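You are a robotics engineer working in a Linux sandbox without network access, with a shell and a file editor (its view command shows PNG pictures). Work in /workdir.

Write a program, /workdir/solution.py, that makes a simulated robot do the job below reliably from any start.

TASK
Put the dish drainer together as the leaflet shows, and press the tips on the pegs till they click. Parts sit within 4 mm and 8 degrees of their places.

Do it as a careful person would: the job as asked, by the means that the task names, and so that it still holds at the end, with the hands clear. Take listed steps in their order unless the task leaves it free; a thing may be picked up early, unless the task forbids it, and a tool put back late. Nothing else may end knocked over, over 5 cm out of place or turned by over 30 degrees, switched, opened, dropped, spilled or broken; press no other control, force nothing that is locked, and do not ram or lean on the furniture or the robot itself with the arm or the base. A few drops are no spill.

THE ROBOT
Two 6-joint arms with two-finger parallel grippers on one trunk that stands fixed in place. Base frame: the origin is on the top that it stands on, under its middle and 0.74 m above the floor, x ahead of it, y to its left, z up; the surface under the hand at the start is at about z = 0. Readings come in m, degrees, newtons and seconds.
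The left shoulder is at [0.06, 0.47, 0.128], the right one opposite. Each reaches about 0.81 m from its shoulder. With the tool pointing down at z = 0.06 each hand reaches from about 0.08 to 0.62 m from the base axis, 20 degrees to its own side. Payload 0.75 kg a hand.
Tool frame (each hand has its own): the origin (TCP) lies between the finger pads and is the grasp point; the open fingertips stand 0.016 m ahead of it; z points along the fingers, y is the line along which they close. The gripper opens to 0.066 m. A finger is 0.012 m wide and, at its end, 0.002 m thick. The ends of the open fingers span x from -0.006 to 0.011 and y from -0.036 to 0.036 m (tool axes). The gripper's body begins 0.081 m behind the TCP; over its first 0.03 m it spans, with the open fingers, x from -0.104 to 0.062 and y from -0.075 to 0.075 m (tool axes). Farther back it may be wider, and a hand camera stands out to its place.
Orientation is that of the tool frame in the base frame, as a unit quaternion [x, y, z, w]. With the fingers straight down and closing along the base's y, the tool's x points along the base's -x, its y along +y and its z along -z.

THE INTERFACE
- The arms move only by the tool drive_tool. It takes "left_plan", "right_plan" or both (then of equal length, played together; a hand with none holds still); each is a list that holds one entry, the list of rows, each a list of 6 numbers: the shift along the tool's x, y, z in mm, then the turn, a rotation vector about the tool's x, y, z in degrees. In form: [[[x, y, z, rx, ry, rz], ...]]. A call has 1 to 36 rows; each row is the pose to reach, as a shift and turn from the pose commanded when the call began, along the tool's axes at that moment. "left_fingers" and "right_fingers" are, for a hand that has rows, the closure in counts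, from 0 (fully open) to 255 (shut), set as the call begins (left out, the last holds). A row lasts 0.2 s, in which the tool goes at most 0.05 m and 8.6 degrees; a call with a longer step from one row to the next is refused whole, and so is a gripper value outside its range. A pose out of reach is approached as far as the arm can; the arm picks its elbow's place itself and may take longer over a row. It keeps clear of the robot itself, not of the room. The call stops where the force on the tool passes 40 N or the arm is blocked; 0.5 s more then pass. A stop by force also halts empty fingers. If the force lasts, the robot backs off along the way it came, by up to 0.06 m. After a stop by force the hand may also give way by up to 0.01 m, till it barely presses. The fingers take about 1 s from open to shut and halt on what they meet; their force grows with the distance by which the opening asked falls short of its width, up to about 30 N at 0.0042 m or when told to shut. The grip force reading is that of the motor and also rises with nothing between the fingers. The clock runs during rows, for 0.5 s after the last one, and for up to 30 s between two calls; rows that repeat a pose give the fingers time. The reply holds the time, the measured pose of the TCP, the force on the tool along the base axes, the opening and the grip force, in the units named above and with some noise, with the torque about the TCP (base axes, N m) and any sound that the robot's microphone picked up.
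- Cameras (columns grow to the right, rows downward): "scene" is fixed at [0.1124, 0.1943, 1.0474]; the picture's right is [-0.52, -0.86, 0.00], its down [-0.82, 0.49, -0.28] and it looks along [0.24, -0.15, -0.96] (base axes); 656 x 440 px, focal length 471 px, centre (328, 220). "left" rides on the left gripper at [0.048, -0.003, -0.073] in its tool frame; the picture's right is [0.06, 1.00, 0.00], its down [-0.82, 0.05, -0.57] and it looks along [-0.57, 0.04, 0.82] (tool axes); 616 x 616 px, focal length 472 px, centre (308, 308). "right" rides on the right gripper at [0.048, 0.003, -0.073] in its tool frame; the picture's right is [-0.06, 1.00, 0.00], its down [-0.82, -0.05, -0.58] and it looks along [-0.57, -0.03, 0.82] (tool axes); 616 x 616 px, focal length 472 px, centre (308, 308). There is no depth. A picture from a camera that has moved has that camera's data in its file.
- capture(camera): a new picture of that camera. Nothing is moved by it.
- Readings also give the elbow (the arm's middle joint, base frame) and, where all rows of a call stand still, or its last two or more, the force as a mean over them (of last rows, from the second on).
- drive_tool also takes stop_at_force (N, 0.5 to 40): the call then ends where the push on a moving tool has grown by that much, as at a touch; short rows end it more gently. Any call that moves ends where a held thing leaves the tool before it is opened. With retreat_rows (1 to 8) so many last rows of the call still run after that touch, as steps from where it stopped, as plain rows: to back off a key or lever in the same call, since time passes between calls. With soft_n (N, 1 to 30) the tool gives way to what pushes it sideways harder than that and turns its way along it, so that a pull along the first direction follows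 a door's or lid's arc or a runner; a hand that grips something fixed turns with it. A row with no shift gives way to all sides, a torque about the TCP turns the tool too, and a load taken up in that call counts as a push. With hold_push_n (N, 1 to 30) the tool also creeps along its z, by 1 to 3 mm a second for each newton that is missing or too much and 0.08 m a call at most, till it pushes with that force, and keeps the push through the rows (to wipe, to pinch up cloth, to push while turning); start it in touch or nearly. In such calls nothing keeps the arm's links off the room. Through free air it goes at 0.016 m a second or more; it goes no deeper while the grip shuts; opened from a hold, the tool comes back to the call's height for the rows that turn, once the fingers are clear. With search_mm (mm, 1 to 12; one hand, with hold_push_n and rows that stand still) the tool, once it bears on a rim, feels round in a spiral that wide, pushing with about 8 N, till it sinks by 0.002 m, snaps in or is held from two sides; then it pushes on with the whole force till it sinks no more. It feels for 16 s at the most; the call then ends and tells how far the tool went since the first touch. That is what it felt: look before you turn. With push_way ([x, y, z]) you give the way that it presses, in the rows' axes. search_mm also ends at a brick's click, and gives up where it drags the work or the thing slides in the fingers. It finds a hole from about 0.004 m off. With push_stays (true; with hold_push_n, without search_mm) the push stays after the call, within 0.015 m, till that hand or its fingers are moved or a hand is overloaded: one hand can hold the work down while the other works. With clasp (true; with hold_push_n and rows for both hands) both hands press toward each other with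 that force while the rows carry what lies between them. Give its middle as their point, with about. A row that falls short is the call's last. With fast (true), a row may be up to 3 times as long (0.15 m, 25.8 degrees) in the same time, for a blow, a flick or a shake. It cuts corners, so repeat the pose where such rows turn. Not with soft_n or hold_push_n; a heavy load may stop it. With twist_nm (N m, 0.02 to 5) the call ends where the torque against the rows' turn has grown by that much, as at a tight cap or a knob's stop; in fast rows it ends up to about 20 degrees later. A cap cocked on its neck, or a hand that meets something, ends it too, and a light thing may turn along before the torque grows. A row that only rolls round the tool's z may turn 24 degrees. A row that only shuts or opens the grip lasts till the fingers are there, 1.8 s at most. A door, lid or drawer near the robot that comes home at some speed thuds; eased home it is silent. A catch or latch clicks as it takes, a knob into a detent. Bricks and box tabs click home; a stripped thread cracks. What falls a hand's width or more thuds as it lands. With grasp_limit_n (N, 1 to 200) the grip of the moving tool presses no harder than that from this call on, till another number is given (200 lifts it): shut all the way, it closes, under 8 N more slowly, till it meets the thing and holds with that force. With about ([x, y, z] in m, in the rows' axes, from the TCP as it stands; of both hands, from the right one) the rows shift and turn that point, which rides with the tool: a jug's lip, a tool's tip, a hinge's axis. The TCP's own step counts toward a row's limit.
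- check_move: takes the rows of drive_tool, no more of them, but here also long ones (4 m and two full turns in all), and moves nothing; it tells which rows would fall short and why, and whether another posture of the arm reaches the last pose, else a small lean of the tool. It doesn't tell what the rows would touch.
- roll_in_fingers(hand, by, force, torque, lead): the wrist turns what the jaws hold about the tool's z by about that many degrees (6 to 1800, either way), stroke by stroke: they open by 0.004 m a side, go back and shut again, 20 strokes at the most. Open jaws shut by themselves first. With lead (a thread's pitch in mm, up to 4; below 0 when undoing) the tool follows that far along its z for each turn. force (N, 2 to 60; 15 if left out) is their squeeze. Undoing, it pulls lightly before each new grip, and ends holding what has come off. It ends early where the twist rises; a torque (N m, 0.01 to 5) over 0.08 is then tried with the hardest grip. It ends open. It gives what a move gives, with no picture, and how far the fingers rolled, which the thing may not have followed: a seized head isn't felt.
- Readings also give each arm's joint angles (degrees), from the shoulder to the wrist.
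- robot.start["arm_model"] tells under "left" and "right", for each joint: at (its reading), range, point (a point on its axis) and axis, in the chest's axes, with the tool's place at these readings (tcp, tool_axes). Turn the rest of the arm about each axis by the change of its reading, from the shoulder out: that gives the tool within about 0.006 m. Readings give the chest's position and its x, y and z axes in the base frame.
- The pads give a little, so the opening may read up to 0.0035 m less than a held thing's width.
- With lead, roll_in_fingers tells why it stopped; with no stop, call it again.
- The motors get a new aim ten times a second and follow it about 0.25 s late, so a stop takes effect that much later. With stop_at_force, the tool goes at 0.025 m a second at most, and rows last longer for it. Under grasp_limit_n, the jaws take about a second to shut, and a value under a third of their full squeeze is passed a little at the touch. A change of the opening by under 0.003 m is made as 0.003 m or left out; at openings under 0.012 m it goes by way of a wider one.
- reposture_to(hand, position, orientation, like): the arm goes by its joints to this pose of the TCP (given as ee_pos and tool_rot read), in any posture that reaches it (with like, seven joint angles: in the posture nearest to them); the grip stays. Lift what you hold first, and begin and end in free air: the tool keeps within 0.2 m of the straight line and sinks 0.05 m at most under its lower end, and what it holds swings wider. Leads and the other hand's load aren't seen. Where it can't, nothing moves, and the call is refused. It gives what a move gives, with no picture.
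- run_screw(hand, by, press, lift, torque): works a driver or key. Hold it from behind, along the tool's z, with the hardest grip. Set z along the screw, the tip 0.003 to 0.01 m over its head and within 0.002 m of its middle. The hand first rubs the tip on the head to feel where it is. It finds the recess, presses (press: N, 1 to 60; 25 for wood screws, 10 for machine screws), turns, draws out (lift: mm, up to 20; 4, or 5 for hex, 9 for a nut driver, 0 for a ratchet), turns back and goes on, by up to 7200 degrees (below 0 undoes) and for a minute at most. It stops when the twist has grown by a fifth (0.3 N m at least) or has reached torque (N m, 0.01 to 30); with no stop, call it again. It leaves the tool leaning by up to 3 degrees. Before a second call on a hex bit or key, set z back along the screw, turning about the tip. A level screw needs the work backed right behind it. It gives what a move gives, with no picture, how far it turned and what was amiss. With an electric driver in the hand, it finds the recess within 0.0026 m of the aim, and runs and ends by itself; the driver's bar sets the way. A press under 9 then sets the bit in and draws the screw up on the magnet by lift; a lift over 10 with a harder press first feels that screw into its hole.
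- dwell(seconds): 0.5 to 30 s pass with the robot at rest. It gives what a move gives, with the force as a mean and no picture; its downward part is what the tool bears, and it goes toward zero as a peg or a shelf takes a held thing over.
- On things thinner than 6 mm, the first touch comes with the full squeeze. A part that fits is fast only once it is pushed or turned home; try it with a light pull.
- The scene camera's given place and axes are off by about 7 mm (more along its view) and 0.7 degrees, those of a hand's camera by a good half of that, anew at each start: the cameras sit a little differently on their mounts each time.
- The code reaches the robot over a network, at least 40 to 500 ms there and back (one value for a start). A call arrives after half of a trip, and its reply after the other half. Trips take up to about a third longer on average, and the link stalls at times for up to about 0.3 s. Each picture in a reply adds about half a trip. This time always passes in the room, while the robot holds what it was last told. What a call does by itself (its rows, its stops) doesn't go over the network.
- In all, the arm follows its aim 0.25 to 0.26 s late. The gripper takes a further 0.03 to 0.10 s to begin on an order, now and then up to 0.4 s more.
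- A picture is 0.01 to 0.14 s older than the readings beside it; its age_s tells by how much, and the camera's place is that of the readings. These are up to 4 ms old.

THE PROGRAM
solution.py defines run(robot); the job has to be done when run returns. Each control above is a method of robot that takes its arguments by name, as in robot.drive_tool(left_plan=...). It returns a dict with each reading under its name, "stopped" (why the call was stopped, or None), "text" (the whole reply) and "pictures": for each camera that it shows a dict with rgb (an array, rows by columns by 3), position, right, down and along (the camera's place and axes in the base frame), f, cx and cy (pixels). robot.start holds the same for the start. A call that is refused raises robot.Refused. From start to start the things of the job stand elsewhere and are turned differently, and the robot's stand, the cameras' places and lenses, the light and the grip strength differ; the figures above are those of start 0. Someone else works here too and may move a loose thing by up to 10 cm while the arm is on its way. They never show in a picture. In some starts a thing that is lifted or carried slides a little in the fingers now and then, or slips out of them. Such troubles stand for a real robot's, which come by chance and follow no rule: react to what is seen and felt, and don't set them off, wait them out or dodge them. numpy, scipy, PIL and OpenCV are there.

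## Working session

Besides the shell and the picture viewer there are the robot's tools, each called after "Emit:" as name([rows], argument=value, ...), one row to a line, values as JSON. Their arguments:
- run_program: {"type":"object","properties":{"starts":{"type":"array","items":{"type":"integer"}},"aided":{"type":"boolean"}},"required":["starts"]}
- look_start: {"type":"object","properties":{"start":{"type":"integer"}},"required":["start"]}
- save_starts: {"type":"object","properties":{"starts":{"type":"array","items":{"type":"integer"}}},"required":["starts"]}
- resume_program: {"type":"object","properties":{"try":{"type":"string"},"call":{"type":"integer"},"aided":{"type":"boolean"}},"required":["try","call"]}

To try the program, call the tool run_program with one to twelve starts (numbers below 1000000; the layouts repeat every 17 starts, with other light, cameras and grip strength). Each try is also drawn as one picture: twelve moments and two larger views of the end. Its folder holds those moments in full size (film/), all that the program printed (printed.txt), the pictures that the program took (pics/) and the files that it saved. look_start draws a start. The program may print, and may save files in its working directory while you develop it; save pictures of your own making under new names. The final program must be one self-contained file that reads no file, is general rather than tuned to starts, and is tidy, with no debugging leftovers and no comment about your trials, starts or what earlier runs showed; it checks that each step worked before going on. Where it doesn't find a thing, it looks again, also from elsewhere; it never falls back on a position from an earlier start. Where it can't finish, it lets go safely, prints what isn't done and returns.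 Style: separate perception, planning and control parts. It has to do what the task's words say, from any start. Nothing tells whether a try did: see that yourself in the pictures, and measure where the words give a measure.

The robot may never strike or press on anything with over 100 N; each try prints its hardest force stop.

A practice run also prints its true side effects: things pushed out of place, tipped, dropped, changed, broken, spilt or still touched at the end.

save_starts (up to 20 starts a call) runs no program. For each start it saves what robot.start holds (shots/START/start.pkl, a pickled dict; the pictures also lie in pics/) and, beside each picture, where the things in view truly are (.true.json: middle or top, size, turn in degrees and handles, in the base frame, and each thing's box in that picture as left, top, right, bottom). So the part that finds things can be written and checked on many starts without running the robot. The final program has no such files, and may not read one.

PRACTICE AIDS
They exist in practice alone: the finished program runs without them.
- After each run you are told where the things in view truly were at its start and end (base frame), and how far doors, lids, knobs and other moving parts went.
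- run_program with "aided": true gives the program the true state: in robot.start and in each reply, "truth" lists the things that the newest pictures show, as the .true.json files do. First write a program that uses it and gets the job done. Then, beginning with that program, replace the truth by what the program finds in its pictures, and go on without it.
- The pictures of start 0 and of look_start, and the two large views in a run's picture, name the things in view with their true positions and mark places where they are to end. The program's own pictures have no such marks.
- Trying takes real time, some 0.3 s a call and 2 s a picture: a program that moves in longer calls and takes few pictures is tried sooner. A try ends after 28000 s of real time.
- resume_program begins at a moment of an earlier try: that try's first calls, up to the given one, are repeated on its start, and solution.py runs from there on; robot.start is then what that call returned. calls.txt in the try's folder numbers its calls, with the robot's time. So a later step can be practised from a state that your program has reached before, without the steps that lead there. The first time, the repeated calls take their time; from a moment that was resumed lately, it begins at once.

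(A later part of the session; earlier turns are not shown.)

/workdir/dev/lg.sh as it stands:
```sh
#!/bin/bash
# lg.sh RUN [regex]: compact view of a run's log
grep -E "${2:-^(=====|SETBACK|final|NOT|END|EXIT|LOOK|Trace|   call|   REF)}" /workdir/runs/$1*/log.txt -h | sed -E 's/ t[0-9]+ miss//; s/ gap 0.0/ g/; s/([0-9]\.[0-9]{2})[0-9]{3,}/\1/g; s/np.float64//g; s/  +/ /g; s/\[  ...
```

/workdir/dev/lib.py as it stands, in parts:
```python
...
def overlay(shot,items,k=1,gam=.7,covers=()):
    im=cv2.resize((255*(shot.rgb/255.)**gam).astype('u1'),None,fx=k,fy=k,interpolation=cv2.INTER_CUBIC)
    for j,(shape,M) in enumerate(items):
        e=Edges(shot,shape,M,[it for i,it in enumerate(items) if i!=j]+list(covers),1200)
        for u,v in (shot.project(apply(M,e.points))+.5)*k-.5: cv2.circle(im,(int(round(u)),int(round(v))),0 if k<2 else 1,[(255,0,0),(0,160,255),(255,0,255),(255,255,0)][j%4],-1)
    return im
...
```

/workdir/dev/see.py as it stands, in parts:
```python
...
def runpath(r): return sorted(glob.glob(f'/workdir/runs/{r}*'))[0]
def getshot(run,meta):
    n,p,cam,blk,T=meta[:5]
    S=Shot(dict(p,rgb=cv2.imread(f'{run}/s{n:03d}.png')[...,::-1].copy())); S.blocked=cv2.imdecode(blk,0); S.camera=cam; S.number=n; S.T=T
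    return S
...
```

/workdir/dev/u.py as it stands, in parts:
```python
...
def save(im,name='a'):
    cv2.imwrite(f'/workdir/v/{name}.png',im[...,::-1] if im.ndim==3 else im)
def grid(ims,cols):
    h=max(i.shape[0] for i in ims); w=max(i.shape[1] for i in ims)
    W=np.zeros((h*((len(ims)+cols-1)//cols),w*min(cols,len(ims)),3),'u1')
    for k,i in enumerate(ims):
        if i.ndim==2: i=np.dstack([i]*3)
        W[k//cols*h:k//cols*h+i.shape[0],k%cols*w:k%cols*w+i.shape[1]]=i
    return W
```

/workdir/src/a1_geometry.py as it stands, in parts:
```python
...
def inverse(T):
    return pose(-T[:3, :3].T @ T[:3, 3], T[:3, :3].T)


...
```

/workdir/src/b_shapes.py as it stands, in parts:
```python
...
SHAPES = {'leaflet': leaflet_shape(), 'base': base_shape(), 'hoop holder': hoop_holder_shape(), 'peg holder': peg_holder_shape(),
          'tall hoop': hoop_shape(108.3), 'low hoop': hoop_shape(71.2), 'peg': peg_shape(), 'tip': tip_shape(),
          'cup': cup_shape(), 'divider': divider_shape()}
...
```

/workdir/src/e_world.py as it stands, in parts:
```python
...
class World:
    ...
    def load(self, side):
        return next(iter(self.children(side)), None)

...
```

Emit:
run_program(starts=[3,5,6,8,9,10])

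```text
start 3: the program ran to its end; ended at 216 s after 102 calls; force stops 0; side effects: none; picture: runs/017_start3/film.png
truly, at the start (base frame, m): drainer base middle [0.302, -0.012, 0.017], turned -90.0 degrees; tall plate hoop middle [0.342, 0.349, 0.072], turned -109.0 degrees; tall plate hoop middle [0.316, 0.274, 0.072], turned -109.0 degrees; low plate hoop middle [0.355, 0.387, 0.054], turned -109.0 degrees; low plate hoop middle [0.329, 0.312, 0.054], turned -109.0 degrees; glass peg middle [0.504, -0.176, 0.077], turned -88.0 degrees; glass peg middle [0.506, -0.221, 0.077], turned -88.0 degrees; glass peg middle [0.508, -0.266, 0.077], turned -88.0 degrees; cutlery cup middle [0.214, -0.391, 0.045], turned 32.0 degrees; cup divider middle [0.51, -0.315, 0.074], turned -88.0 degrees; peg tip middle [0.417, -0.386, 0.011], turned 167.0 degrees; peg tip middle [0.379, -0.5, 0.011], turned -91.0 degrees; peg tip middle [0.37, -0.232, 0.011], turned -178.0 degrees; peg holder middle [0.507, -0.251, 0.021], turned -88.0 degrees; drainer leaflet middle [0.597, 0.099, 0.133], turned -99.0 degrees; hoop holder middle [0.335, 0.331, 0.021], turned -109.0 degrees
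truly, at the end (base frame, m): drainer base middle [0.302, -0.012, 0.017], turned -90.0 degrees; tall plate hoop middle [0.342, 0.349, 0.072], turned -109.0 degrees; tall plate hoop middle [0.316, 0.274, 0.072], turned -109.0 degrees; low plate hoop middle [0.355, 0.387, 0.054], turned -109.0 degrees; low plate hoop middle [0.329, 0.312, 0.054], turned -109.0 degrees; glass peg middle [0.504, -0.176, 0.077], turned -88.0 degrees; glass peg middle [0.506, -0.221, 0.077], turned -88.0 degrees; glass peg middle [0.508, -0.266, 0.077], turned -88.0 degrees; cutlery cup middle [0.214, -0.391, 0.045], turned 32.0 degrees; cup divider middle [0.51, -0.315, 0.074], turned -88.0 degrees; peg tip middle [0.417, -0.386, 0.011], turned 167.0 degrees; peg tip middle [0.379, -0.5, 0.011], turned -91.0 degrees; peg tip middle [0.37, -0.232, 0.011], turned -178.0 degrees; drainer leaflet middle [0.597, 0.099, 0.133], turned -99.0 degrees; hoop holder middle [0.335, 0.331, 0.021], turned -109.0 degrees; peg holder middle [0.507, -0.251, 0.021], turned -88.0 degrees
Not finished: the cup wasn't found

start 5: the program ran to its end; ended at 210 s after 99 calls; force stops 0; side effects: none; picture: runs/017_start5/film.png
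truly, at the start (base frame, m): drainer base middle [0.226, -0.033, 0.017], turned -178.0 degrees; tall plate hoop middle [0.285, 0.231, 0.072], turned -66.0 degrees; tall plate hoop middle [0.318, 0.158, 0.072], turned -66.0 degrees; low plate hoop middle [0.269, 0.268, 0.054], turned -66.0 degrees; low plate hoop middle [0.302, 0.195, 0.054], turned -66.0 degrees; glass peg middle [0.435, -0.265, 0.077], turned -103.0 degrees; glass peg middle [0.426, -0.309, 0.077], turned -103.0 degrees; glass peg middle [0.416, -0.353, 0.077], turned -103.0 degrees; cutlery cup middle [0.322, -0.558, 0.045], turned -9.0 degrees; cup divider middle [0.405, -0.401, 0.074], turned -103.0 degrees; peg tip middle [0.316, -0.289, 0.011], turned -2.0 degrees; peg tip middle [0.632, -0.236, 0.011], turned 9.0 degrees; peg tip middle [0.227, -0.219, 0.011], turned -77.0 degrees; peg holder middle [0.419, -0.339, 0.021], turned -103.0 degrees; hoop holder middle [0.293, 0.213, 0.021], turned -66.0 degrees; drainer leaflet middle [0.598, 0.05, 0.133], turned -110.0 degrees
truly, at the end (base frame, m): drainer base middle [0.226, -0.033, 0.017], turned -178.0 degrees; tall plate hoop middle [0.285, 0.231, 0.072], turned -66.0 degrees; tall plate hoop middle [0.318, 0.158, 0.072], turned -66.0 degrees; low plate hoop middle [0.269, 0.268, 0.054], turned -66.0 degrees; low plate hoop middle [0.302, 0.195, 0.054], turned -66.0 degrees; glass peg middle [0.435, -0.265, 0.077], turned -103.0 degrees; glass peg middle [0.426, -0.309, 0.077], turned -103.0 degrees; glass peg middle [0.416, -0.353, 0.077], turned -103.0 degrees; cutlery cup middle [0.322, -0.558, 0.045], turned -9.0 degrees; cup divider middle [0.405, -0.401, 0.074], turned -103.0 degrees; peg tip middle [0.316, -0.289, 0.011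], turned -2.0 degrees; peg tip middle [0.632, -0.236, 0.011], turned 9.0 degrees; peg tip middle [0.227, -0.219, 0.011], turned -77.0 degrees; peg holder middle [0.419, -0.339, 0.021], turned -103.0 degrees; drainer leaflet middle [0.598, 0.05, 0.133], turned -110.0 degrees; hoop holder middle [0.293, 0.213, 0.021], turned -66.0 degrees
Not finished: the cup wasn't found

start 6: the program ran to its end; ended at 1179 s after 643 calls; force stops 0; side effects: none; picture: runs/017_start6/film.png
truly, at the start (base frame, m): drainer base middle [0.263, 0.06, 0.017], turned 151.0 degrees; tall plate hoop middle [0.293, 0.362, 0.072], turned -120.0 degrees; tall plate hoop middle [0.253, 0.292, 0.072], turned -120.0 degrees; low plate hoop middle [0.313, 0.396, 0.054], turned -120.0 degrees; low plate hoop middle [0.273, 0.327, 0.054], turned -120.0 degrees; glass peg middle [0.399, -0.164, 0.077], turned -103.0 degrees; glass peg middle [0.388, -0.207, 0.077], turned -103.0 degrees; glass peg middle [0.378, -0.251, 0.077], turned -103.0 degrees; cutlery cup middle [0.469, -0.432, 0.045], turned -70.0 degrees; cup divider middle [0.367, -0.299, 0.074], turned -103.0 degrees; peg tip middle [0.509, -0.012, 0.011], turned -175.0 degrees; peg tip middle [0.574, -0.219, 0.011], turned -6.0 degrees; peg tip middle [0.197, -0.171, 0.011], turned -137.0 degrees; peg holder middle [0.382, -0.236, 0.021], turned -103.0 degrees; hoop holder middle [0.283, 0.344, 0.021], turned -120.0 degrees; drainer leaflet middle [0.647, 0.041, 0.133], turned -89.0 degrees
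truly, at the end (base frame, m): drainer base middle [0.263, 0.06, 0.017], turned 151.0 degrees; tall plate hoop middle [0.372, -0.001, 0.068], turned 151.0 degrees; tall plate hoop middle [0.344, 0.015, 0.068], turned 151.0 degrees; low plate hoop middle [0.314, 0.031, 0.05], turned 151.0 degrees; low plate hoop middle [0.285, 0.047, 0.05], turned 151.0 degrees; glass peg middle [0.213, 0.031, 0.073], turned -71.0 degrees; glass peg middle [0.262, 0.118, 0.073], turned -59.0 degrees; glass peg middle [0.194, 0.162, 0.073], turned -75.0 degrees; cutlery cup middle [0.153, 0.078, 0.059], turned -28.0 degrees; cup divider middle [0.154, 0.078, 0.074], turned -28.0 degrees; peg tip middle [0.261, 0.118, 0.133], turned -170.0 degrees; peg tip middle [0.213, 0.031, 0.133], turned 56.0 degrees; peg tip middle [0.194, 0.162, 0.133], turned -19.0 degrees; hoop holder middle [0.281, 0.346, 0.021], turned -120.0 degrees; carbon cartridge middle [0.4, -0.745, 0.056], turned -90.0 degrees; peg holder middle [0.381, -0.237, 0.021], turned -104.0 degrees
Setback: there is no free way for the divider.
Setback: there is no free way for the divider.
Setback: there is no free way for the divider.
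Setback: there is no free way for the divider.
Setback: the tip 1 isn't where it was.

start 8: the program ran to its end; ended at 687 s after 385 calls; force stops 0; side effects: none; picture: runs/017_start8/film.png
truly, at the start (base frame, m): drainer base middle [0.336, 0.055, 0.017], turned -96.0 degrees; tall plate hoop middle [0.38, 0.359, 0.072], turned -74.0 degrees; tall plate hoop middle [0.403, 0.282, 0.072], turned -74.0 degrees; low plate hoop middle [0.369, 0.397, 0.054], turned -74.0 degrees; low plate hoop middle [0.391, 0.321, 0.054], turned -74.0 degrees; glass peg middle [0.485, -0.218, 0.077], turned -116.0 degrees; glass peg middle [0.465, -0.258, 0.077], turned -116.0 degrees; glass peg middle [0.446, -0.299, 0.077], turned -116.0 degrees; cutlery cup middle [0.146, -0.07, 0.045], turned 178.0 degrees; cup divider middle [0.424, -0.343, 0.074], turned -116.0 degrees; peg tip middle [0.244, -0.201, 0.011], turned -29.0 degrees; peg tip middle [0.463, -0.415, 0.011], turned 6.0 degrees; peg tip middle [0.185, -0.368, 0.011], turned -107.0 degrees; drainer leaflet middle [0.61, 0.101, 0.133], turned -87.0 degrees; peg holder middle [0.452, -0.285, 0.021], turned -116.0 degrees; hoop holder middle [0.386, 0.34, 0.021], turned -74.0 degrees
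truly, at the end (base frame, m): drainer base middle [0.336, 0.055, 0.017], turned -96.0 degrees; tall plate hoop middle [0.35, 0.18, 0.068], turned -96.0 degrees; tall plate hoop middle [0.346, 0.145, 0.068], turned -96.0 degrees; low plate hoop middle [0.343, 0.114, 0.05], turned -96.0 degrees; low plate hoop middle [0.339, 0.081, 0.05], turned -97.0 degrees; glass peg middle [0.269, -0.048, 0.073], turned -81.0 degrees; glass peg middle [0.283, 0.031, 0.073], turned -66.0 degrees; glass peg middle [0.383, 0.02, 0.073], turned -72.0 degrees; cutlery cup middle [0.361, -0.054, 0.059], turned 83.0 degrees; cup divider middle [0.361, -0.053, 0.074], turned -97.0 degrees; peg tip middle [0.283, 0.031, 0.133], turned -21.0 degrees; peg tip middle [0.383, 0.02, 0.133], turned 30.0 degrees; peg tip middle [0.269, -0.048, 0.133], turned -82.0 degrees; hoop holder middle [0.383, 0.34, 0.021], turned -74.0 degrees; peg holder middle [0.451, -0.286, 0.021], turned -116.0 degrees; carbon cartridge middle [0.4, -0.745, 0.056], turned -90.0 degrees

start 9: the program ran to its end; ended at 744 s after 396 calls; force stops 0; side effects: none; picture: runs/017_start9/film.png
truly, at the start (base frame, m): drainer base middle [0.237, 0.0, 0.017], turned 10.0 degrees; tall plate hoop middle [0.267, 0.346, 0.072], turned -66.0 degrees; tall plate hoop middle [0.299, 0.273, 0.072], turned -66.0 degrees; low plate hoop middle [0.251, 0.383, 0.054], turned -66.0 degrees; low plate hoop middle [0.283, 0.31, 0.054], turned -66.0 degrees; glass peg middle [0.379, -0.204, 0.077], turned -92.0 degrees; glass peg middle [0.377, -0.249, 0.077], turned -92.0 degrees; glass peg middle [0.376, -0.294, 0.077], turned -92.0 degrees; cutlery cup middle [0.179, -0.298, 0.045], turned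 78.0 degrees; cup divider middle [0.374, -0.342, 0.074], turned -92.0 degrees; peg tip middle [0.201, -0.156, 0.011], turned 13.0 degrees; peg tip middle [0.452, -0.269, 0.011], turned -33.0 degrees; peg tip middle [0.243, -0.196, 0.011], turned -139.0 degrees; peg holder middle [0.376, -0.279, 0.021], turned -92.0 degrees; drainer leaflet middle [0.574, 0.018, 0.133], turned -97.0 degrees; hoop holder middle [0.275, 0.328, 0.021], turned -66.0 degrees
truly, at the end (base frame, m): drainer base middle [0.237, 0.0, 0.017], turned 10.0 degrees; tall plate hoop middle [0.114, -0.021, 0.068], turned -170.0 degrees; tall plate hoop middle [0.147, -0.016, 0.068], turned -171.0 degrees; low plate hoop middle [0.179, -0.01, 0.05], turned -171.0 degrees; low plate hoop middle [0.212, -0.005, 0.05], turned -170.0 degrees; glass peg middle [0.275, -0.045, 0.073], turned -66.0 degrees; glass peg middle [0.355, -0.036, 0.073], turned -66.0 degrees; glass peg middle [0.258, 0.054, 0.073], turned -65.0 degrees; cutlery cup middle [0.335, 0.055, 0.059], turned -170.0 degrees; cup divider middle [0.335, 0.055, 0.074], turned -170.0 degrees; peg tip middle [0.355, -0.036, 0.133], turned 8.0 degrees; peg tip middle [0.275, -0.045, 0.133], turned 6.0 degrees; peg tip middle [0.258, 0.054, 0.133], turned -143.0 degrees; hoop holder middle [0.272, 0.329, 0.021], turned -65.0 degrees; peg holder middle [0.374, -0.28, 0.021], turned -92.0 degrees; carbon cartridge middle [0.35, -0.795, 0.056], turned -90.0 degrees
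Setback: there is no free way for the divider.
Setback: there is no free way for the divider.

start 10: the program ran to its end; ended at 220 s after 93 calls; force stops 0; side effects: none; picture: runs/017_start10/film.png
truly, at the start (base frame, m): drainer base middle [0.228, -0.036, 0.017], turned 87.0 degrees; tall plate hoop middle [0.34, 0.335, 0.072], turned -114.0 degrees; tall plate hoop middle [0.308, 0.262, 0.072], turned -114.0 degrees; low plate hoop middle [0.356, 0.372, 0.054], turned -114.0 degrees; glass peg middle [0.417, -0.187, 0.077], turned -75.0 degrees; glass peg middle [0.429, -0.231, 0.077], turned -75.0 degrees; glass peg middle [0.441, -0.274, 0.077], turned -75.0 degrees; cutlery cup middle [0.211, -0.294, 0.045], turned 29.0 degrees; cup divider middle [0.454, -0.321, 0.074], turned -75.0 degrees; peg tip middle [0.324, -0.246, 0.011], turned -88.0 degrees; peg tip middle [0.423, 0.114, 0.011], turned -12.0 degrees; peg tip middle [0.54, -0.291, 0.011], turned -87.0 degrees; peg holder middle [0.437, -0.26, 0.021], turned -75.0 degrees; drainer leaflet middle [0.599, 0.072, 0.133], turned -88.0 degrees; hoop holder middle [0.332, 0.317, 0.021], turned -114.0 degrees
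truly, at the end (base frame, m): drainer base middle [0.228, -0.036, 0.017], turned 87.0 degrees; tall plate hoop middle [0.221, -0.16, 0.068], turned -93.0 degrees; tall plate hoop middle [0.308, 0.262, 0.072], turned -114.0 degrees; low plate hoop middle [0.356, 0.372, 0.054], turned -114.0 degrees; low plate hoop middle [0.324, 0.298, 0.054], turned -114.0 degrees; glass peg middle [0.417, -0.187, 0.077], turned -75.0 degrees; glass peg middle [0.429, -0.231, 0.077], turned -75.0 degrees; glass peg middle [0.441, -0.274, 0.077], turned -75.0 degrees; cutlery cup middle [0.211, -0.294, 0.045], turned 29.0 degrees; cup divider middle [0.454, -0.321, 0.074], turned -75.0 degrees; peg tip middle [0.324, -0.246, 0.011], turned -88.0 degrees; peg tip middle [0.423, 0.114, 0.011], turned -12.0 degrees; peg tip middle [0.54, -0.291, 0.011], turned -87.0 degrees; peg holder middle [0.437, -0.26, 0.021], turned -75.0 degrees; hoop holder middle [0.332, 0.317, 0.021], turned -114.0 degrees
Setback: the left arm stopped: stopped in row 3 (left hand): the held thing left the tool; the commanded pose is now the measured one.
```

```bash
cd /workdir; dev/lg.sh 017_start10 '^(=====|SETBACK|final|NOT|END|EXIT|LOOK|Trace|   call|  over|  tap|  closed|  rel|  open|  down|CHECK)|search' 250 | tail -22; tail -12 runs/017_start10/calls.txt | tr '\n' ';'; dev/lg.sh 017_start3 'search.*cup' 150 | head -30
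```

```text
 search 1 scene peg holder 0.52/1.00(446,-266,-71) 0.40/1.00(446,-266,108) 0.28/0.78(311,295,-116) 0.19/0.82(342,368,68)
 search 1 scene cup 0.53/1.00(219,-304,32) 0.48/0.77(190,70,86) 0.31/0.75(301,240,64) 0.28/1.00(236,-339,27)
 search 1 scene tip 0.60/1.00(332,-251,0) 0.60/1.00(545,-298,0) 0.59/1.00(426,103,0) 0.14/1.00(337,202,0)
 search 1 scene tip 0.60/1.00(545,-298,0) 0.60/1.00(426,108,0) 0.44/1.00(322,-246,0) 0.16/1.00(337,202,0)
 search 1 scene tip 0.59/1.00(426,103,0) 0.56/1.00(540,-292,0) 0.45/1.00(322,-246,0) 0.16/0.71(462,-370,0)
CHECKPOINT 50 real 86 sim 130
===== hoop 3 left lean 38 cost 1.2
 closed c58 [-0.37 -0.03 -0.4] [-0.1 0.3 0.2] F [-1.2, 0.0, 2.5] g046
 rel sd [0.28 0.24 0.17] {'base': [0.55, 0.44, 0.56, 0.52], 'hoop 3': [0.48, 0.62, 0.0, 0.64]}
 over c74 [-0.03 0.26 2.] [0.2 0. 0.] F [0.4, -2.3, -3.4] g046
 tap c75 [-0.45 -1.64 -3.41] [-0.6 -0. -0.3] F [-0.2, -1.7, 3.0] g046
 call 76 drive_tool stopped in row 3 (left hand): the held thing left the tool; the commanded pose is now the measured one ['stopped in row 3 (left hand): the held thing left the tool; the commanded pose is now the measured one']
SETBACK 76 the left arm stopped: stopped in row 3 (left hand): the held thing left the tool; the commanded pose is now the measured one
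CHECKPOINT 77 real 130 sim 186
LOOKING for hoop 3 [0.22 -0.16 0.03]
LOOKING for hoop 3 [0.22 -0.16 0.03]
LOOKING for hoop 3 [0.22 -0.16 0.03]
LOOKING for hoop 3 [0.22 -0.16 0.03]
LOOKING for hoop 3 [0.22 -0.16 0.03]
LOOKING for hoop 3 [0.22 -0.16 0.03]
EXIT
END real 152 sim 219 calls 93 pics 33
82 199.4 s drive_tool;83 201.8 s drive_tool;84 203.0 s reposture_to;85 203.5 s capture;86 207.8 s drive_tool;87 208.3 s capture;88 211.2 s drive_tool;89 211.7 s capture;90 214.4 s drive_tool;91 214.9 s capture;92 219.0 s drive_tool;93 219.7 s capture; search 1 scene cup 0.37/0.97(500,94,166) 0.29/0.62(353,287,145) 0.27/1.00(488,53,155) 0.27/0.57(330,363,102)
 search 21 scene cup 0.40/0.55(365,328,70) 0.33/0.75(301,287,102) 0.30/1.00(500,193,139) 0.28/0.76(547,199,177)
 search 22 scene cup 0.28/1.00(482,47,139) 0.27/0.65(359,287,150) 0.23/0.72(541,146,134) 0.23/1.00(500,193,134)
 search 23 right cup 0.27/0.78(324,-140,91) 0.19/0.92(500,-70,166) 0.18/0.82(511,-23,171) 0.13/0.81(336,-82,177)
 search 24 right cup 0.33/0.69(324,-111,86) 0.19/0.85(318,59,91) 0.19/0.78(336,-93,0) 0.15/0.75(336,-53,177)
 search 25 left cup 0.21/0.85(506,-17,171) 0.21/0.81(535,129,177) 0.19/0.91(500,152,155) 0.19/0.84(359,100,0)
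 search 26 right cup 0.22/0.78(324,-70,91) 0.18/0.87(389,-64,0) 0.12/0.75(336,-58,0) 0.12/0.75(336,-53,177)
 search 27 right cup 0.27/0.59(383,-64,0) 0.23/0.71(371,100,86) 0.20/0.79(383,-111,0) 0.20/0.69(383,35,5)
 search 28 left cup 0.34/0.80(324,-41,96) 0.28/0.77(342,-41,91) 0.26/0.87(301,-41,91) 0.20/0.77(307,-88,96)
 search 29 right cup 0.30/0.68(353,-140,91) 0.16/0.80(266,-140,177) 0.15/0.80(266,-134,0) 0.15/0.86(277,-152,86)
 search 30 right cup 0.34/0.81(330,-123,91) 0.28/0.87(254,53,91) 0.27/0.85(242,41,177) 0.22/0.80(295,53,86)
 search 31 right cup 0.38/0.73(348,-134,91) 0.30/0.72(365,-117,0) 0.22/0.80(254,-129,5) 0.20/0.82(272,-146,86)
 search 32 left cup 0.23/0.70(488,-6,171) 0.21/0.71(529,111,75) 0.21/0.83(494,24,177) 0.20/0.85(500,88,171)
 search 33 left cup 0.33/0.65(330,-53,96) 0.31/0.72(348,-47,86) 0.24/0.63(353,-99,86) 0.22/0.83(535,129,171)
 search 34 right cup 0.12/0.78(412,-64,0) 0.12/0.82(406,-99,177) 0.11/0.72(394,-76,75) 0.09/0.99(459,-123,5)
 search 35 right cup 0.37/0.75(348,-123,86) 0.32/0.75(365,-99,0) 0.26/0.77(365,-64,171) 0.25/0.77(365,-58,0)
 search 36 left cup 0.35/0.67(236,-64,0) 0.25/0.83(231,29,5) 0.21/0.66(236,-58,177) 0.19/0.92(482,105,145)
 search 37 right cup 0.20/0.62(488,-228,177) 0.22/0.56(494,-228,5) 0.15/0.83(482,-58,166) 0.17/0.50(511,-210,75)
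 search 38 right cup 0.23/0.84(242,-129,91) 0.23/0.76(231,-117,177) 0.16/0.77(231,-117,5) 0.16/0.67(231,-29,177)
 search 39 right cup 0.24/0.87(383,6,177) 0.24/0.88(383,6,0) 0.22/0.82(377,-41,177) 0.22/0.82(377,-41,0)
 search 40 left cup 0.40/0.68(342,123,91) 0.33/0.59(359,111,5) 0.34/0.58(359,105,177) 0.24/0.89(336,170,91)
 search 41 left cup 0.21/0.80(529,88,150) 0.19/0.71(511,152,75) 0.18/0.95(517,111,70) 0.17/0.88(500,135,177)
 search 42 left cup 0.29/0.80(248,100,0) 0.22/0.82(348,105,0) 0.22/0.81(348,105,177) 0.22/0.64(330,-64,91)
 search 43 right cup 0.34/0.70(511,-35,166) 0.27/0.75(511,-41,0) 0.25/0.84(506,-58,161) 0.21/0.88(295,-140,171)
 search 44 right cup 0.15/0.77(494,-12,171) 0.14/0.54(511,-35,80) 0.10/0.69(476,-29,80) 0.08/0.62(658,-164,171)
 search 45 right cup 0.28/0.79(324,-99,86) 0.23/0.77(254,-105,91) 0.17/0.79(236,-70,177) 0.13/0.63(336,59,177)
 search 46 left cup 0.23/0.59(541,187,171) 0.23/0.57(529,135,171) 0.19/0.58(529,100,161) 0.18/0.68(541,211,177)
```

View /workdir/runs/017_start10/film.png

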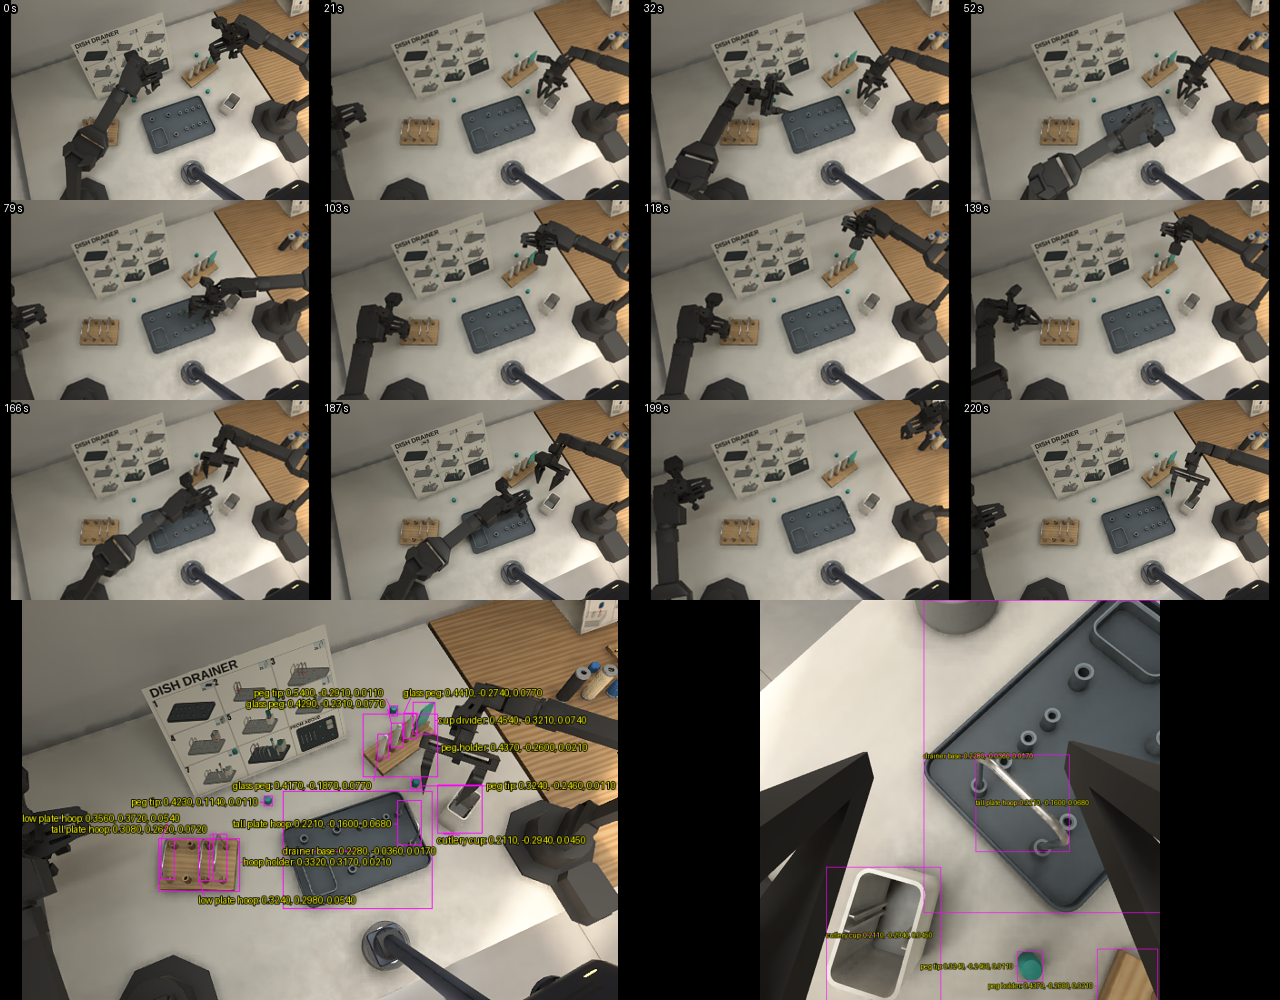

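```bash
cd /workdir/dev; python - <<'EOF'
from see import *
ims=[cv2.imread(f'/workdir/runs/017_start{s}/s{n:03d}.png')[...,::-1] for s,n in ((3,1),(3,22),(5,1),(5,22))]
save(grid([np.ascontiguousarray(i) for i in ims],2))
for s in (3,5,10):
    META,SEEN=pickle.load(open(f'/workdir/runs/017_start{s}/seen.pkl','rb'))
    print(s,{k:np.degrees(v[0]).round() for k,v in META[0][8].items()})
EOF
./lg.sh 017_start5 'search (1|2[0-3]) .*cup' 150;  ./lg.sh 017_start10 'pic 2[1-7] .*hoop' 150
```

```text
3 {'left': array([   1., -100.,   85.,   -0.,   90.,    1.]), 'right': array([  -0., -100.,   85.,    0.,   90.,   -0.])}
5 {'left': array([   0., -100.,   85.,    0.,   90.,    0.]), 'right': array([  -0., -100.,   85.,    0.,   90.,   -0.])}
10 {'left': array([   0., -100.,   85.,   -0.,   90.,    1.]), 'right': array([  -0., -100.,   85.,    0.,   90.,   -0.])}
 search 1 scene cup 0.33/0.62(324,-567,80) 0.32/0.76(260,240,161) 0.31/0.84(254,187,118) 0.20/1.00(365,-298,80)
 search 20 right cup 0.27/0.65(313,176,129) 0.27/0.74(295,164,102) 0.24/0.79(201,-70,0) 0.22/0.83(336,176,112)
 search 21 right cup 0.37/0.61(283,234,21) 0.35/0.38(301,240,21) 0.22/0.59(330,205,11) 0.20/0.65(342,217,21)
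 search 22 left cup 0.21/0.71(488,-47,150) 0.20/0.77(313,29,86) 0.18/0.68(225,24,86) 0.16/0.68(272,129,91)
 search 23 right cup 0.46/0.39(353,-47,0) 0.22/0.45(348,-6,0) 0.17/0.57(353,-23,0) 0.15/0.77(371,-41,75)
 pic 21 left hoop holder score 0.56 seen 1661 share 0.44 strain 4.8 [0.53 0.05 1.08] [-0.11 -0.02 0.01]
 pic 21 left tall hoop score 0.66 seen 771 share 0.55 strain 2.3 [-0.05 -0.03 0.56] [-0.15 0.2 0.17]
 pic 22 left tall hoop score 0.63 seen 760 share 0.58 strain 1.7 [-1.14 0.73 -0.46] [-0.01 -0.15 0.19]
 pic 23 left tall hoop score 0.48 seen 675 share 0.46 strain 11.3 [-10.16 -3.51 0.44] [-1.11 5.72 0.98]
 pic 24 right tall hoop score 0.19 seen 870 share 0.92 strain 4.8 [0.24 0.1 -1.09] [-0.08 0.3 0.01]
 pic 24 right tall hoop score 0.63 seen 860 share 0.96 strain 6.6 [4.83 -2.83 -6.08] [-0.52 -0.14 -1.59]
 pic 25 left tall hoop score 0.59 seen 660 share 0.46 strain 38.6 [1.82 3.59 0.64] [0.64 -0.71 -0.6]
 pic 25 left tall hoop score 0.42 seen 775 share 0.58 strain 10.5 [12.02 5.88 -6.76] [1.17 -3.09 0.58]
 pic 26 right tall hoop score 0.65 seen 1081 share 1.00 strain 12.3 [2.06 3.08 1.36] [0.2 -0.22 -0.66]
 pic 27 scene hoop holder score 0.51 seen 520 share 0.60 strain 0.3 [-0.89 0.01 -0.64] [-0.01 0.06 -0.07]
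```

View /workdir/v/a.png

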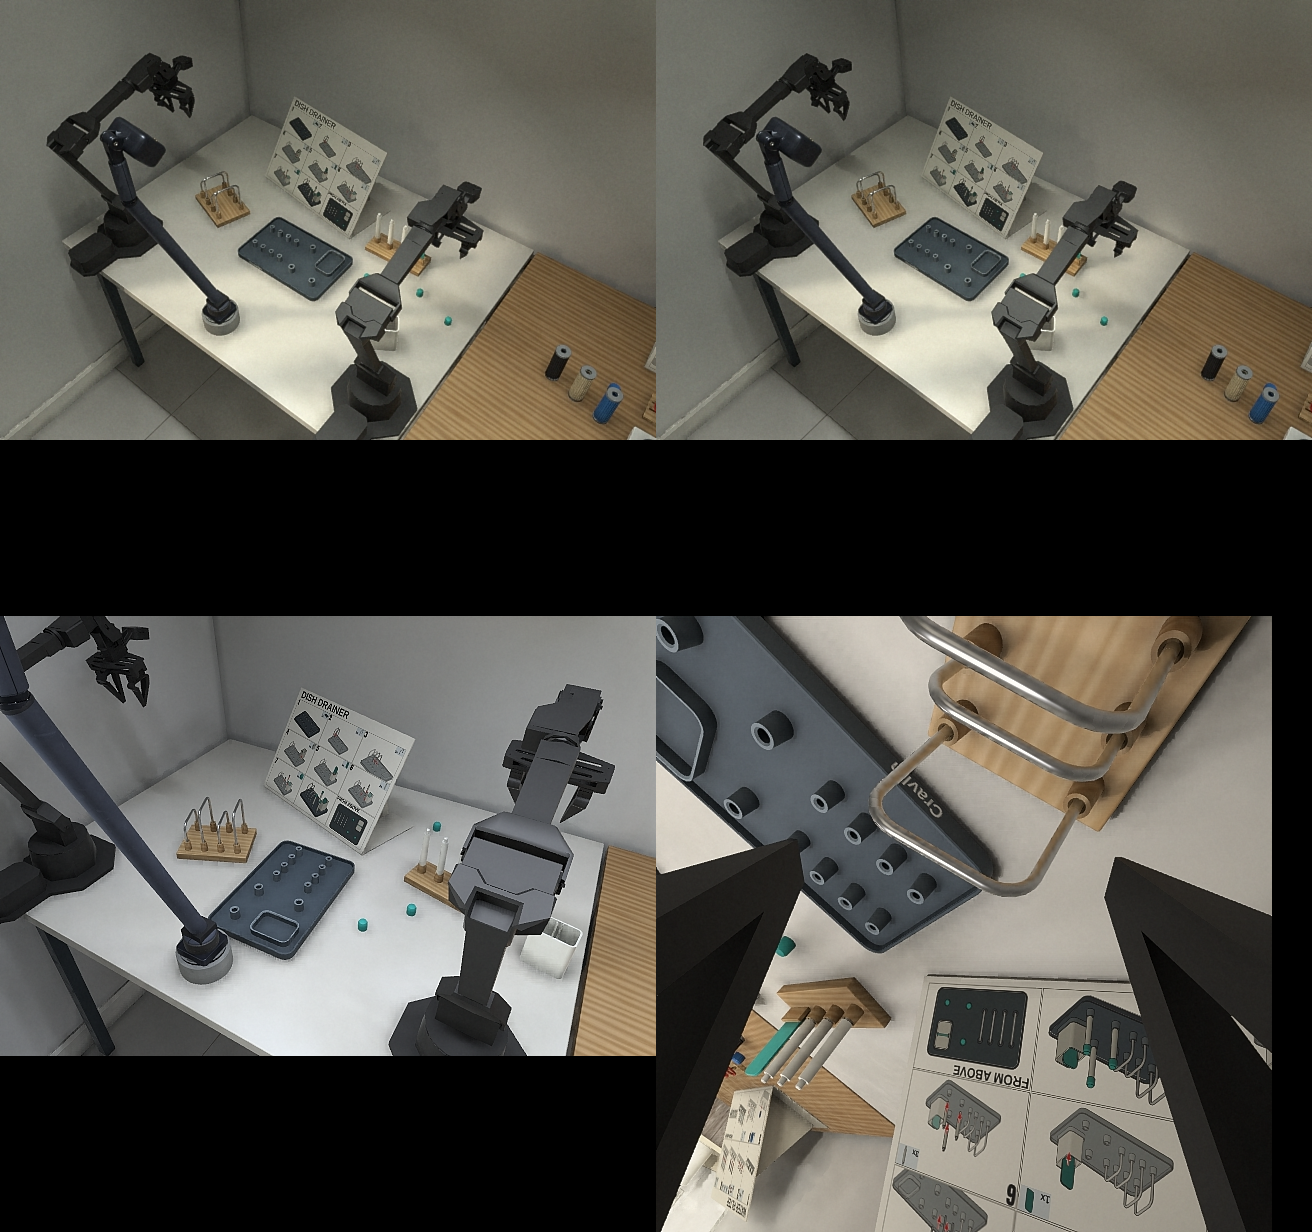

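```bash
cd /workdir; dev/lg.sh 017_start6 '^(=====|SETBACK|final|NOT|END|   call|CHECK)|search' 130 | sed -n '9,200p' | grep -v "^final.* [0-2].[0-9] mm [0-3]" | head -70; ls runs/017_start6/ck* runs/017_start9/ck* | tr '\n' ' '
```

```text
 search 2 scene base 0.47/0.50(206,138,148) 0.36/0.57(192,138,-32) 0.21/0.62(263,481,55) 0.16/0.85(292,309,-37)
 search 5 scene base 0.48/0.47(206,124,148) 0.29/0.50(120,109,-125) 0.16/0.81(292,309,-37) 0.16/0.87(335,267,138)
 search 6 right base 0.51/0.69(263,81,148) 0.24/0.78(263,81,-23) 0.21/0.84(335,38,143) 0.20/0.63(220,109,-23)
 search 20 scene hoop holder 0.28/0.38(290,66,135) 0.15/0.81(280,35,62) 0.14/0.87(363,-194,163) 0.13/1.00(550,66,146)
 search 21 scene hoop holder 0.38/0.95(228,430,62) 0.37/0.95(259,410,56) 0.27/0.79(207,420,152) 0.13/0.92(186,233,152)
 search 22 right hoop holder 0.50/0.80(290,347,62) 0.13/1.00(634,-110,180) 0.11/1.00(613,108,95) 0.11/1.00(613,25,67)
 search 26 scene peg holder 0.22/0.83(155,233,-37) 0.21/0.86(186,212,142) 0.17/0.79(166,139,159) 0.16/0.70(218,358,57)
 search 27 scene peg holder 0.38/0.46(322,-235,-116) 0.25/0.89(197,202,-37) 0.19/0.87(166,274,57) 0.23/0.47(259,430,-122)
 search 30 right peg holder 0.37/0.72(384,-235,-99) 0.32/0.74(384,-225,79) 0.26/0.83(394,-204,-105) 0.22/0.99(394,-183,79)
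 search 34 scene cup 0.33/1.00(400,-415,107) 0.26/0.86(207,158,54) 0.25/0.87(178,187,59) 0.22/0.85(184,193,145)
 search 35 scene cup 0.35/0.62(90,70,150) 0.35/1.00(400,-415,107) 0.29/0.88(114,152,150) 0.24/0.97(704,316,155)
 search 36 right cup 0.19/1.00(593,-93,0) 0.17/1.00(605,-70,139) 0.16/0.86(353,-12,64) 0.14/1.00(611,-76,107)
 search 37 right cup 0.23/0.96(166,-6,145) 0.22/0.89(353,-17,59) 0.20/0.91(365,-35,155) 0.17/0.90(582,-17,0)
 search 38 left cup 0.59/0.93(476,-427,107) 0.52/0.94(465,-433,123) 0.38/0.93(470,-433,86) 0.27/1.00(470,-398,37)
 search 40 scene tip 0.22/0.87(176,482,0) 0.20/0.72(332,498,0) 0.33/0.35(316,-261,0) 0.16/1.00(218,555,0)
 search 43 scene tip 0.37/1.00(322,-251,0) 0.24/1.00(311,-266,0) 0.23/1.00(332,-235,0) 0.22/0.88(176,482,0)
 search 44 right tip 0.55/1.00(509,-12,0) 0.20/1.00(639,46,0) 0.16/1.00(670,207,0) 0.14/1.00(769,-58,0)
 search 46 scene tip 0.59/1.00(509,-194,0) 0.59/1.00(493,-204,0) 0.37/1.00(316,-256,0) 0.27/1.00(327,-240,0)
 search 49 scene tip 0.34/1.00(316,-256,0) 0.29/1.00(327,-240,0) 0.18/1.00(218,555,0) 0.17/1.00(254,-261,0)
 search 52 right tip 0.52/0.98(504,-17,0) 0.70/0.44(571,-214,0) 0.13/1.00(774,-38,0) 0.12/1.00(623,-90,0)
 search 54 scene tip 0.64/1.00(134,-126,0) 0.17/1.00(556,82,0) 0.13/1.00(764,425,0) 0.12/1.00(712,170,0)
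 search 57 scene tip 0.37/1.00(322,-251,0) 0.24/1.00(332,-235,0) 0.19/1.00(316,-266,0) 0.18/0.85(176,482,0)
 search 60 right tip 0.58/0.88(504,-17,0) 0.15/1.00(582,-136,0) 0.12/1.00(753,-79,0) 0.12/1.00(566,20,0)
 search 61 right tip 0.50/0.83(566,-214,0) 0.07/0.85(426,-282,0) 0.06/0.96(405,-131,0) 0.05/0.93(452,-173,0)
 search 62 left tip 0.61/1.00(504,-1,0) 0.16/0.60(327,-256,0) 0.15/0.55(639,-43,0) 0.07/0.53(618,-22,0)
 search 63 left tip 0.60/0.98(504,-1,0) 0.17/1.00(623,14,0) 0.15/1.00(587,-1,0) 0.13/1.00(613,-12,0)
 search 64 right tip 0.14/1.00(504,-22,0) 0.10/0.91(426,-287,0) 0.10/0.91(420,-303,0) 0.10/1.00(446,-188,0)
 search 65 right tip 0.62/1.00(202,-173,0) 0.22/0.74(186,-178,0) 0.16/1.00(218,-168,0) 0.06/1.00(379,-126,0)
CHECKPOINT 164 real 276 sim 361
===== hoop 3 left lean 12 cost 0.2
CHECKPOINT 218 real 374 sim 452
===== hoop 1 left lean 12 cost 0.1
CHECKPOINT 258 real 434 sim 519
===== hoop 4 left lean 12 cost 0.2
CHECKPOINT 293 real 488 sim 576
===== hoop 2 left lean 0 cost 0.0
CHECKPOINT 326 real 537 sim 629
===== cup right lean 10 cost 0.1
CHECKPOINT 356 real 587 sim 684
===== divider right lean 40 cost 1.6
SETBACK 376 there is no free way for the divider
SETBACK 377 there is no free way for the divider
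SETBACK 378 there is no free way for the divider
SETBACK 379 there is no free way for the divider
CHECKPOINT 399 real 681 sim 773
===== peg 3 right lean 30 cost 0.7
CHECKPOINT 435 real 737 sim 831
===== peg 2 right lean 30 cost 0.6
CHECKPOINT 466 real 786 sim 884
===== peg 1 right lean 10 cost 0.1
CHECKPOINT 495 real 830 sim 934
===== tip 3 left lean 30 cost 3.2
 call 527 drive_tool None ['heard: snap']
CHECKPOINT 532 real 898 sim 993
===== tip 1 right lean 30 cost 3.9
SETBACK 546 the tip 1 isn't where it was
CHECKPOINT 547 real 921 sim 1022
 search 188 scene tip 0.48/1.00(181,430,0) 0.43/1.00(176,415,0) 0.39/1.00(186,446,0) 0.25/1.00(108,300,0)
 search 191 scene tip 0.48/1.00(181,430,0) 0.44/1.00(176,415,0) 0.38/1.00(186,446,0) 0.29/1.00(108,300,0)
 search 192 right tip 0.68/1.00(446,-84,0) 0.19/1.00(639,77,0) 0.18/1.00(675,264,0) 0.12/1.00(576,40,0)
===== tip 1 right lean 30 cost 3.1
 call 600 drive_tool None ['heard: snap']
CHECKPOINT 605 real 1027 sim 1116
===== tip 2 right lean 10 cost 3.0
 call 634 drive_tool None ['heard: snap']
END real 1100 sim 1179 calls 643 pics 215
runs/017_start6/ck164.pkl runs/017_start6/ck218.pkl runs/017_start6/ck258.pkl runs/017_start6/ck293.pkl runs/017_start6/ck326.pkl runs/017_start6/ck356.pkl runs/017_start6/ck399.pkl runs/017_start6/ck435.pkl runs/017_start6/ck466.pkl runs/017_start6/ck495.pkl runs/017_start6/ck532.pkl runs/017_start6/ck547.pkl runs/017_start6/ck605.pkl runs/017_start9/ck101.pkl runs/017_start9/ck126.pkl runs/017_start9/ck155.pkl runs/017_start9/ck186.pkl runs/017_start9/ck223.pkl runs/017_start9/ck250.pkl runs/017_start9/ck274.pkl runs/017_start9/ck296.pkl runs/017_start9/ck329.pkl runs/017_start9/ck362.pkl runs/017_start9/ck48.pkl runs/017_start9/ck74.pkl 
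```

```bash
cd /workdir; dev/lg.sh 017_start6 '.' 150 | head -32; cd dev; python - <<'EOF'
from see import *
run=runpath('017_start6'); META,SEEN=pickle.load(open(run+'/seen.pkl','rb'))
for m in META:
    if m[2]=='scene' and m[0] in (1,2,5,20,46,66,188): print(m[0],np.round(m[1]['position'],3),np.round(m[1]['along'],3),round(m[1]['f']),m[4][:3,3].round(3),m[4][:3,2].round(3))
M={m[0]:m for m in META}
ims=[]
for n in (1,188):
    S=getshot(run,M[n]); back=inverse(S.given)
    its=[(SHAPES[k],back@T) for k,T in M[70][7].values()]
    ims.append(overlay(S,its))
save(grid(ims,2))
EOF
```

```text
 search 1 scene base 0.50/0.30(177,38,60) 0.53/0.28(177,38,-120) 0.23/0.60(192,395,148) 0.22/0.59(220,381,-32)
 search 1 scene leaflet 0.54/0.93(634,240,-135) 0.54/0.95(689,295,-135) 0.48/0.88(780,386,-135) 0.28/0.91(217,115,-127)
 search 1 scene hoop holder 0.36/0.99(238,441,56) 0.24/0.89(207,430,152) 0.19/1.00(207,368,67) 0.14/0.74(353,-246,174)
 search 1 scene peg holder 0.37/0.62(259,430,-116) 0.38/0.51(311,-214,-105) 0.33/0.43(332,-214,62) 0.16/0.74(238,347,74)
 search 1 scene cup 0.33/0.97(394,-409,107) 0.35/0.54(248,486,166) 0.21/1.00(266,-322,70) 0.18/1.00(383,-392,16)
 search 1 scene tip 0.16/0.53(426,-396,0) 0.10/0.74(353,-251,0) 0.09/0.86(254,-256,0) 0.07/0.78(332,514,0)
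 search 1 scene tip 0.16/0.53(426,-396,0) 0.10/0.74(353,-251,0) 0.09/0.86(254,-256,0) 0.07/0.78(332,514,0)
 search 1 scene tip 0.16/0.53(426,-396,0) 0.10/0.74(353,-251,0) 0.09/0.86(254,-256,0) 0.07/0.78(332,514,0)
 search 2 scene base 0.47/0.50(206,138,148) 0.36/0.57(192,138,-32) 0.21/0.62(263,481,55) 0.16/0.85(292,309,-37)
 pic 3 left base score 0.22 seen 7305 share 1.00 strain 42.7 [-61.3 -3.25 17.06] [-2.28 0.81 9.08]
 pic 3 left base score 0.18 seen 7366 share 1.00 strain 24.9 [27.56 -16.84 -3.19] [0.99 0.18 8.17]
 pic 3 left base score 0.22 seen 7305 share 1.00 strain 42.7 [-61.3 -3.25 17.06] [-2.28 0.81 9.08]
 pic 3 left base score 0.26 seen 6938 share 1.00 strain 36.3 [-70.61 5.25 5.92] [-3.12 2.15 10.19]
 pic 4 right base score 0.20 seen 8110 share 0.97 strain 25.8 [-17.66 12.19 -1.99] [-2.15 0.5 6.18]
 pic 4 right base score 0.16 seen 7683 share 0.97 strain 5.5 [17.66 -4.3 -11.92] [2.6 -4.58 2.96]
 pic 4 right base score 0.20 seen 8110 share 0.97 strain 25.8 [-17.66 12.19 -1.99] [-2.15 0.5 6.18]
 pic 4 right base score 0.16 seen 7931 share 0.97 strain 6.3 [-1.59 15.48 0.45] [-1.66 0.46 6.15]
 search 5 scene base 0.48/0.47(206,124,148) 0.29/0.50(120,109,-125) 0.16/0.81(292,309,-37) 0.16/0.87(335,267,138)
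 search 6 right base 0.51/0.69(263,81,148) 0.24/0.78(263,81,-23) 0.21/0.84(335,38,143) 0.20/0.63(220,109,-23)
 pic 7 left base score 0.55 seen 6236 share 0.80 strain 1.3 [7.66 -6.77 -2.36] [-1.46 -0.96 -0.45]
 pic 7 left base score 0.26 seen 7241 share 0.86 strain 2.1 [0.04 1.61 -8.75] [0.15 1.86 -1.6]
 pic 7 left base score 0.55 seen 6236 share 0.80 strain 1.3 [7.66 -6.77 -2.36] [-1.46 -0.96 -0.45]
 pic 8 left base score 0.57 seen 7118 share 0.81 strain 0.3 [-0.49 0.28 0.18] [0.07 0.08 0.02]
 pic 9 left base score 0.66 seen 6267 share 0.73 strain 2.6 [1.99 -1.5 -1.1] [0.37 -0.21 -0.16]
 pic 10 left base score 0.61 seen 7313 share 0.68 strain 1.8 [0.56 -0.75 -0.57] [-0.16 -0.13 -0.05]
 pic 11 left base score 0.59 seen 8387 share 0.86 strain 4.2 [0.14 0.85 1.58] [0.2 -0.07 -0.06]
 pic 12 left base score 0.59 seen 6330 share 0.77 strain 3.3 [-0.38 1.09 1.2] [0.14 0.04 0.04]
 pic 13 right base score 0.56 seen 6151 share 0.78 strain 5.6 [0.37 0.66 -0.93] [-0.05 0.12 0.01]
 pic 14 right base score 0.46 seen 7077 share 0.78 strain 3.1 [-1.39 4.66 -2.86] [0.56 -0.13 -0.21]
 pic 15 right base score 0.55 seen 6346 share 0.86 strain 6.9 [-0.36 1.76 -0.51] [0.1 0.15 -0.03]
 pic 16 right base score 0.60 seen 6526 share 0.68 strain 3.4 [-1. 0.02 -0.71] [0.04 0.17 -0.09]
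 pic 17 right base score 0.51 seen 7122 share 0.86 strain 12.9 [-0.5 -0.13 -0.3] [-0.23 0.02 0.08]
1 [ 0.014 -0.732  0.747] [ 0.338  0.68  -0.651] 585 [ 0.014 -0.732  0.747] [ 0.338  0.68  -0.651]
2 [ 0.014 -0.732  0.747] [ 0.338  0.68  -0.651] 585 [ 0.014 -0.735  0.748] [ 0.293  0.711 -0.639]
5 [ 0.014 -0.732  0.747] [ 0.338  0.68  -0.651] 585 [ 0.015 -0.733  0.747] [ 0.294  0.709 -0.642]
20 [ 0.014 -0.732  0.747] [ 0.338  0.68  -0.651] 585 [ 0.015 -0.733  0.747] [ 0.294  0.709 -0.642]
46 [ 0.014 -0.732  0.747] [ 0.338  0.68  -0.651] 585 [ 0.015 -0.734  0.748] [ 0.295  0.708 -0.642]
188 [ 0.014 -0.732  0.747] [ 0.338  0.68  -0.651] 585 [ 0.015 -0.734  0.748] [ 0.295  0.708 -0.642]
```

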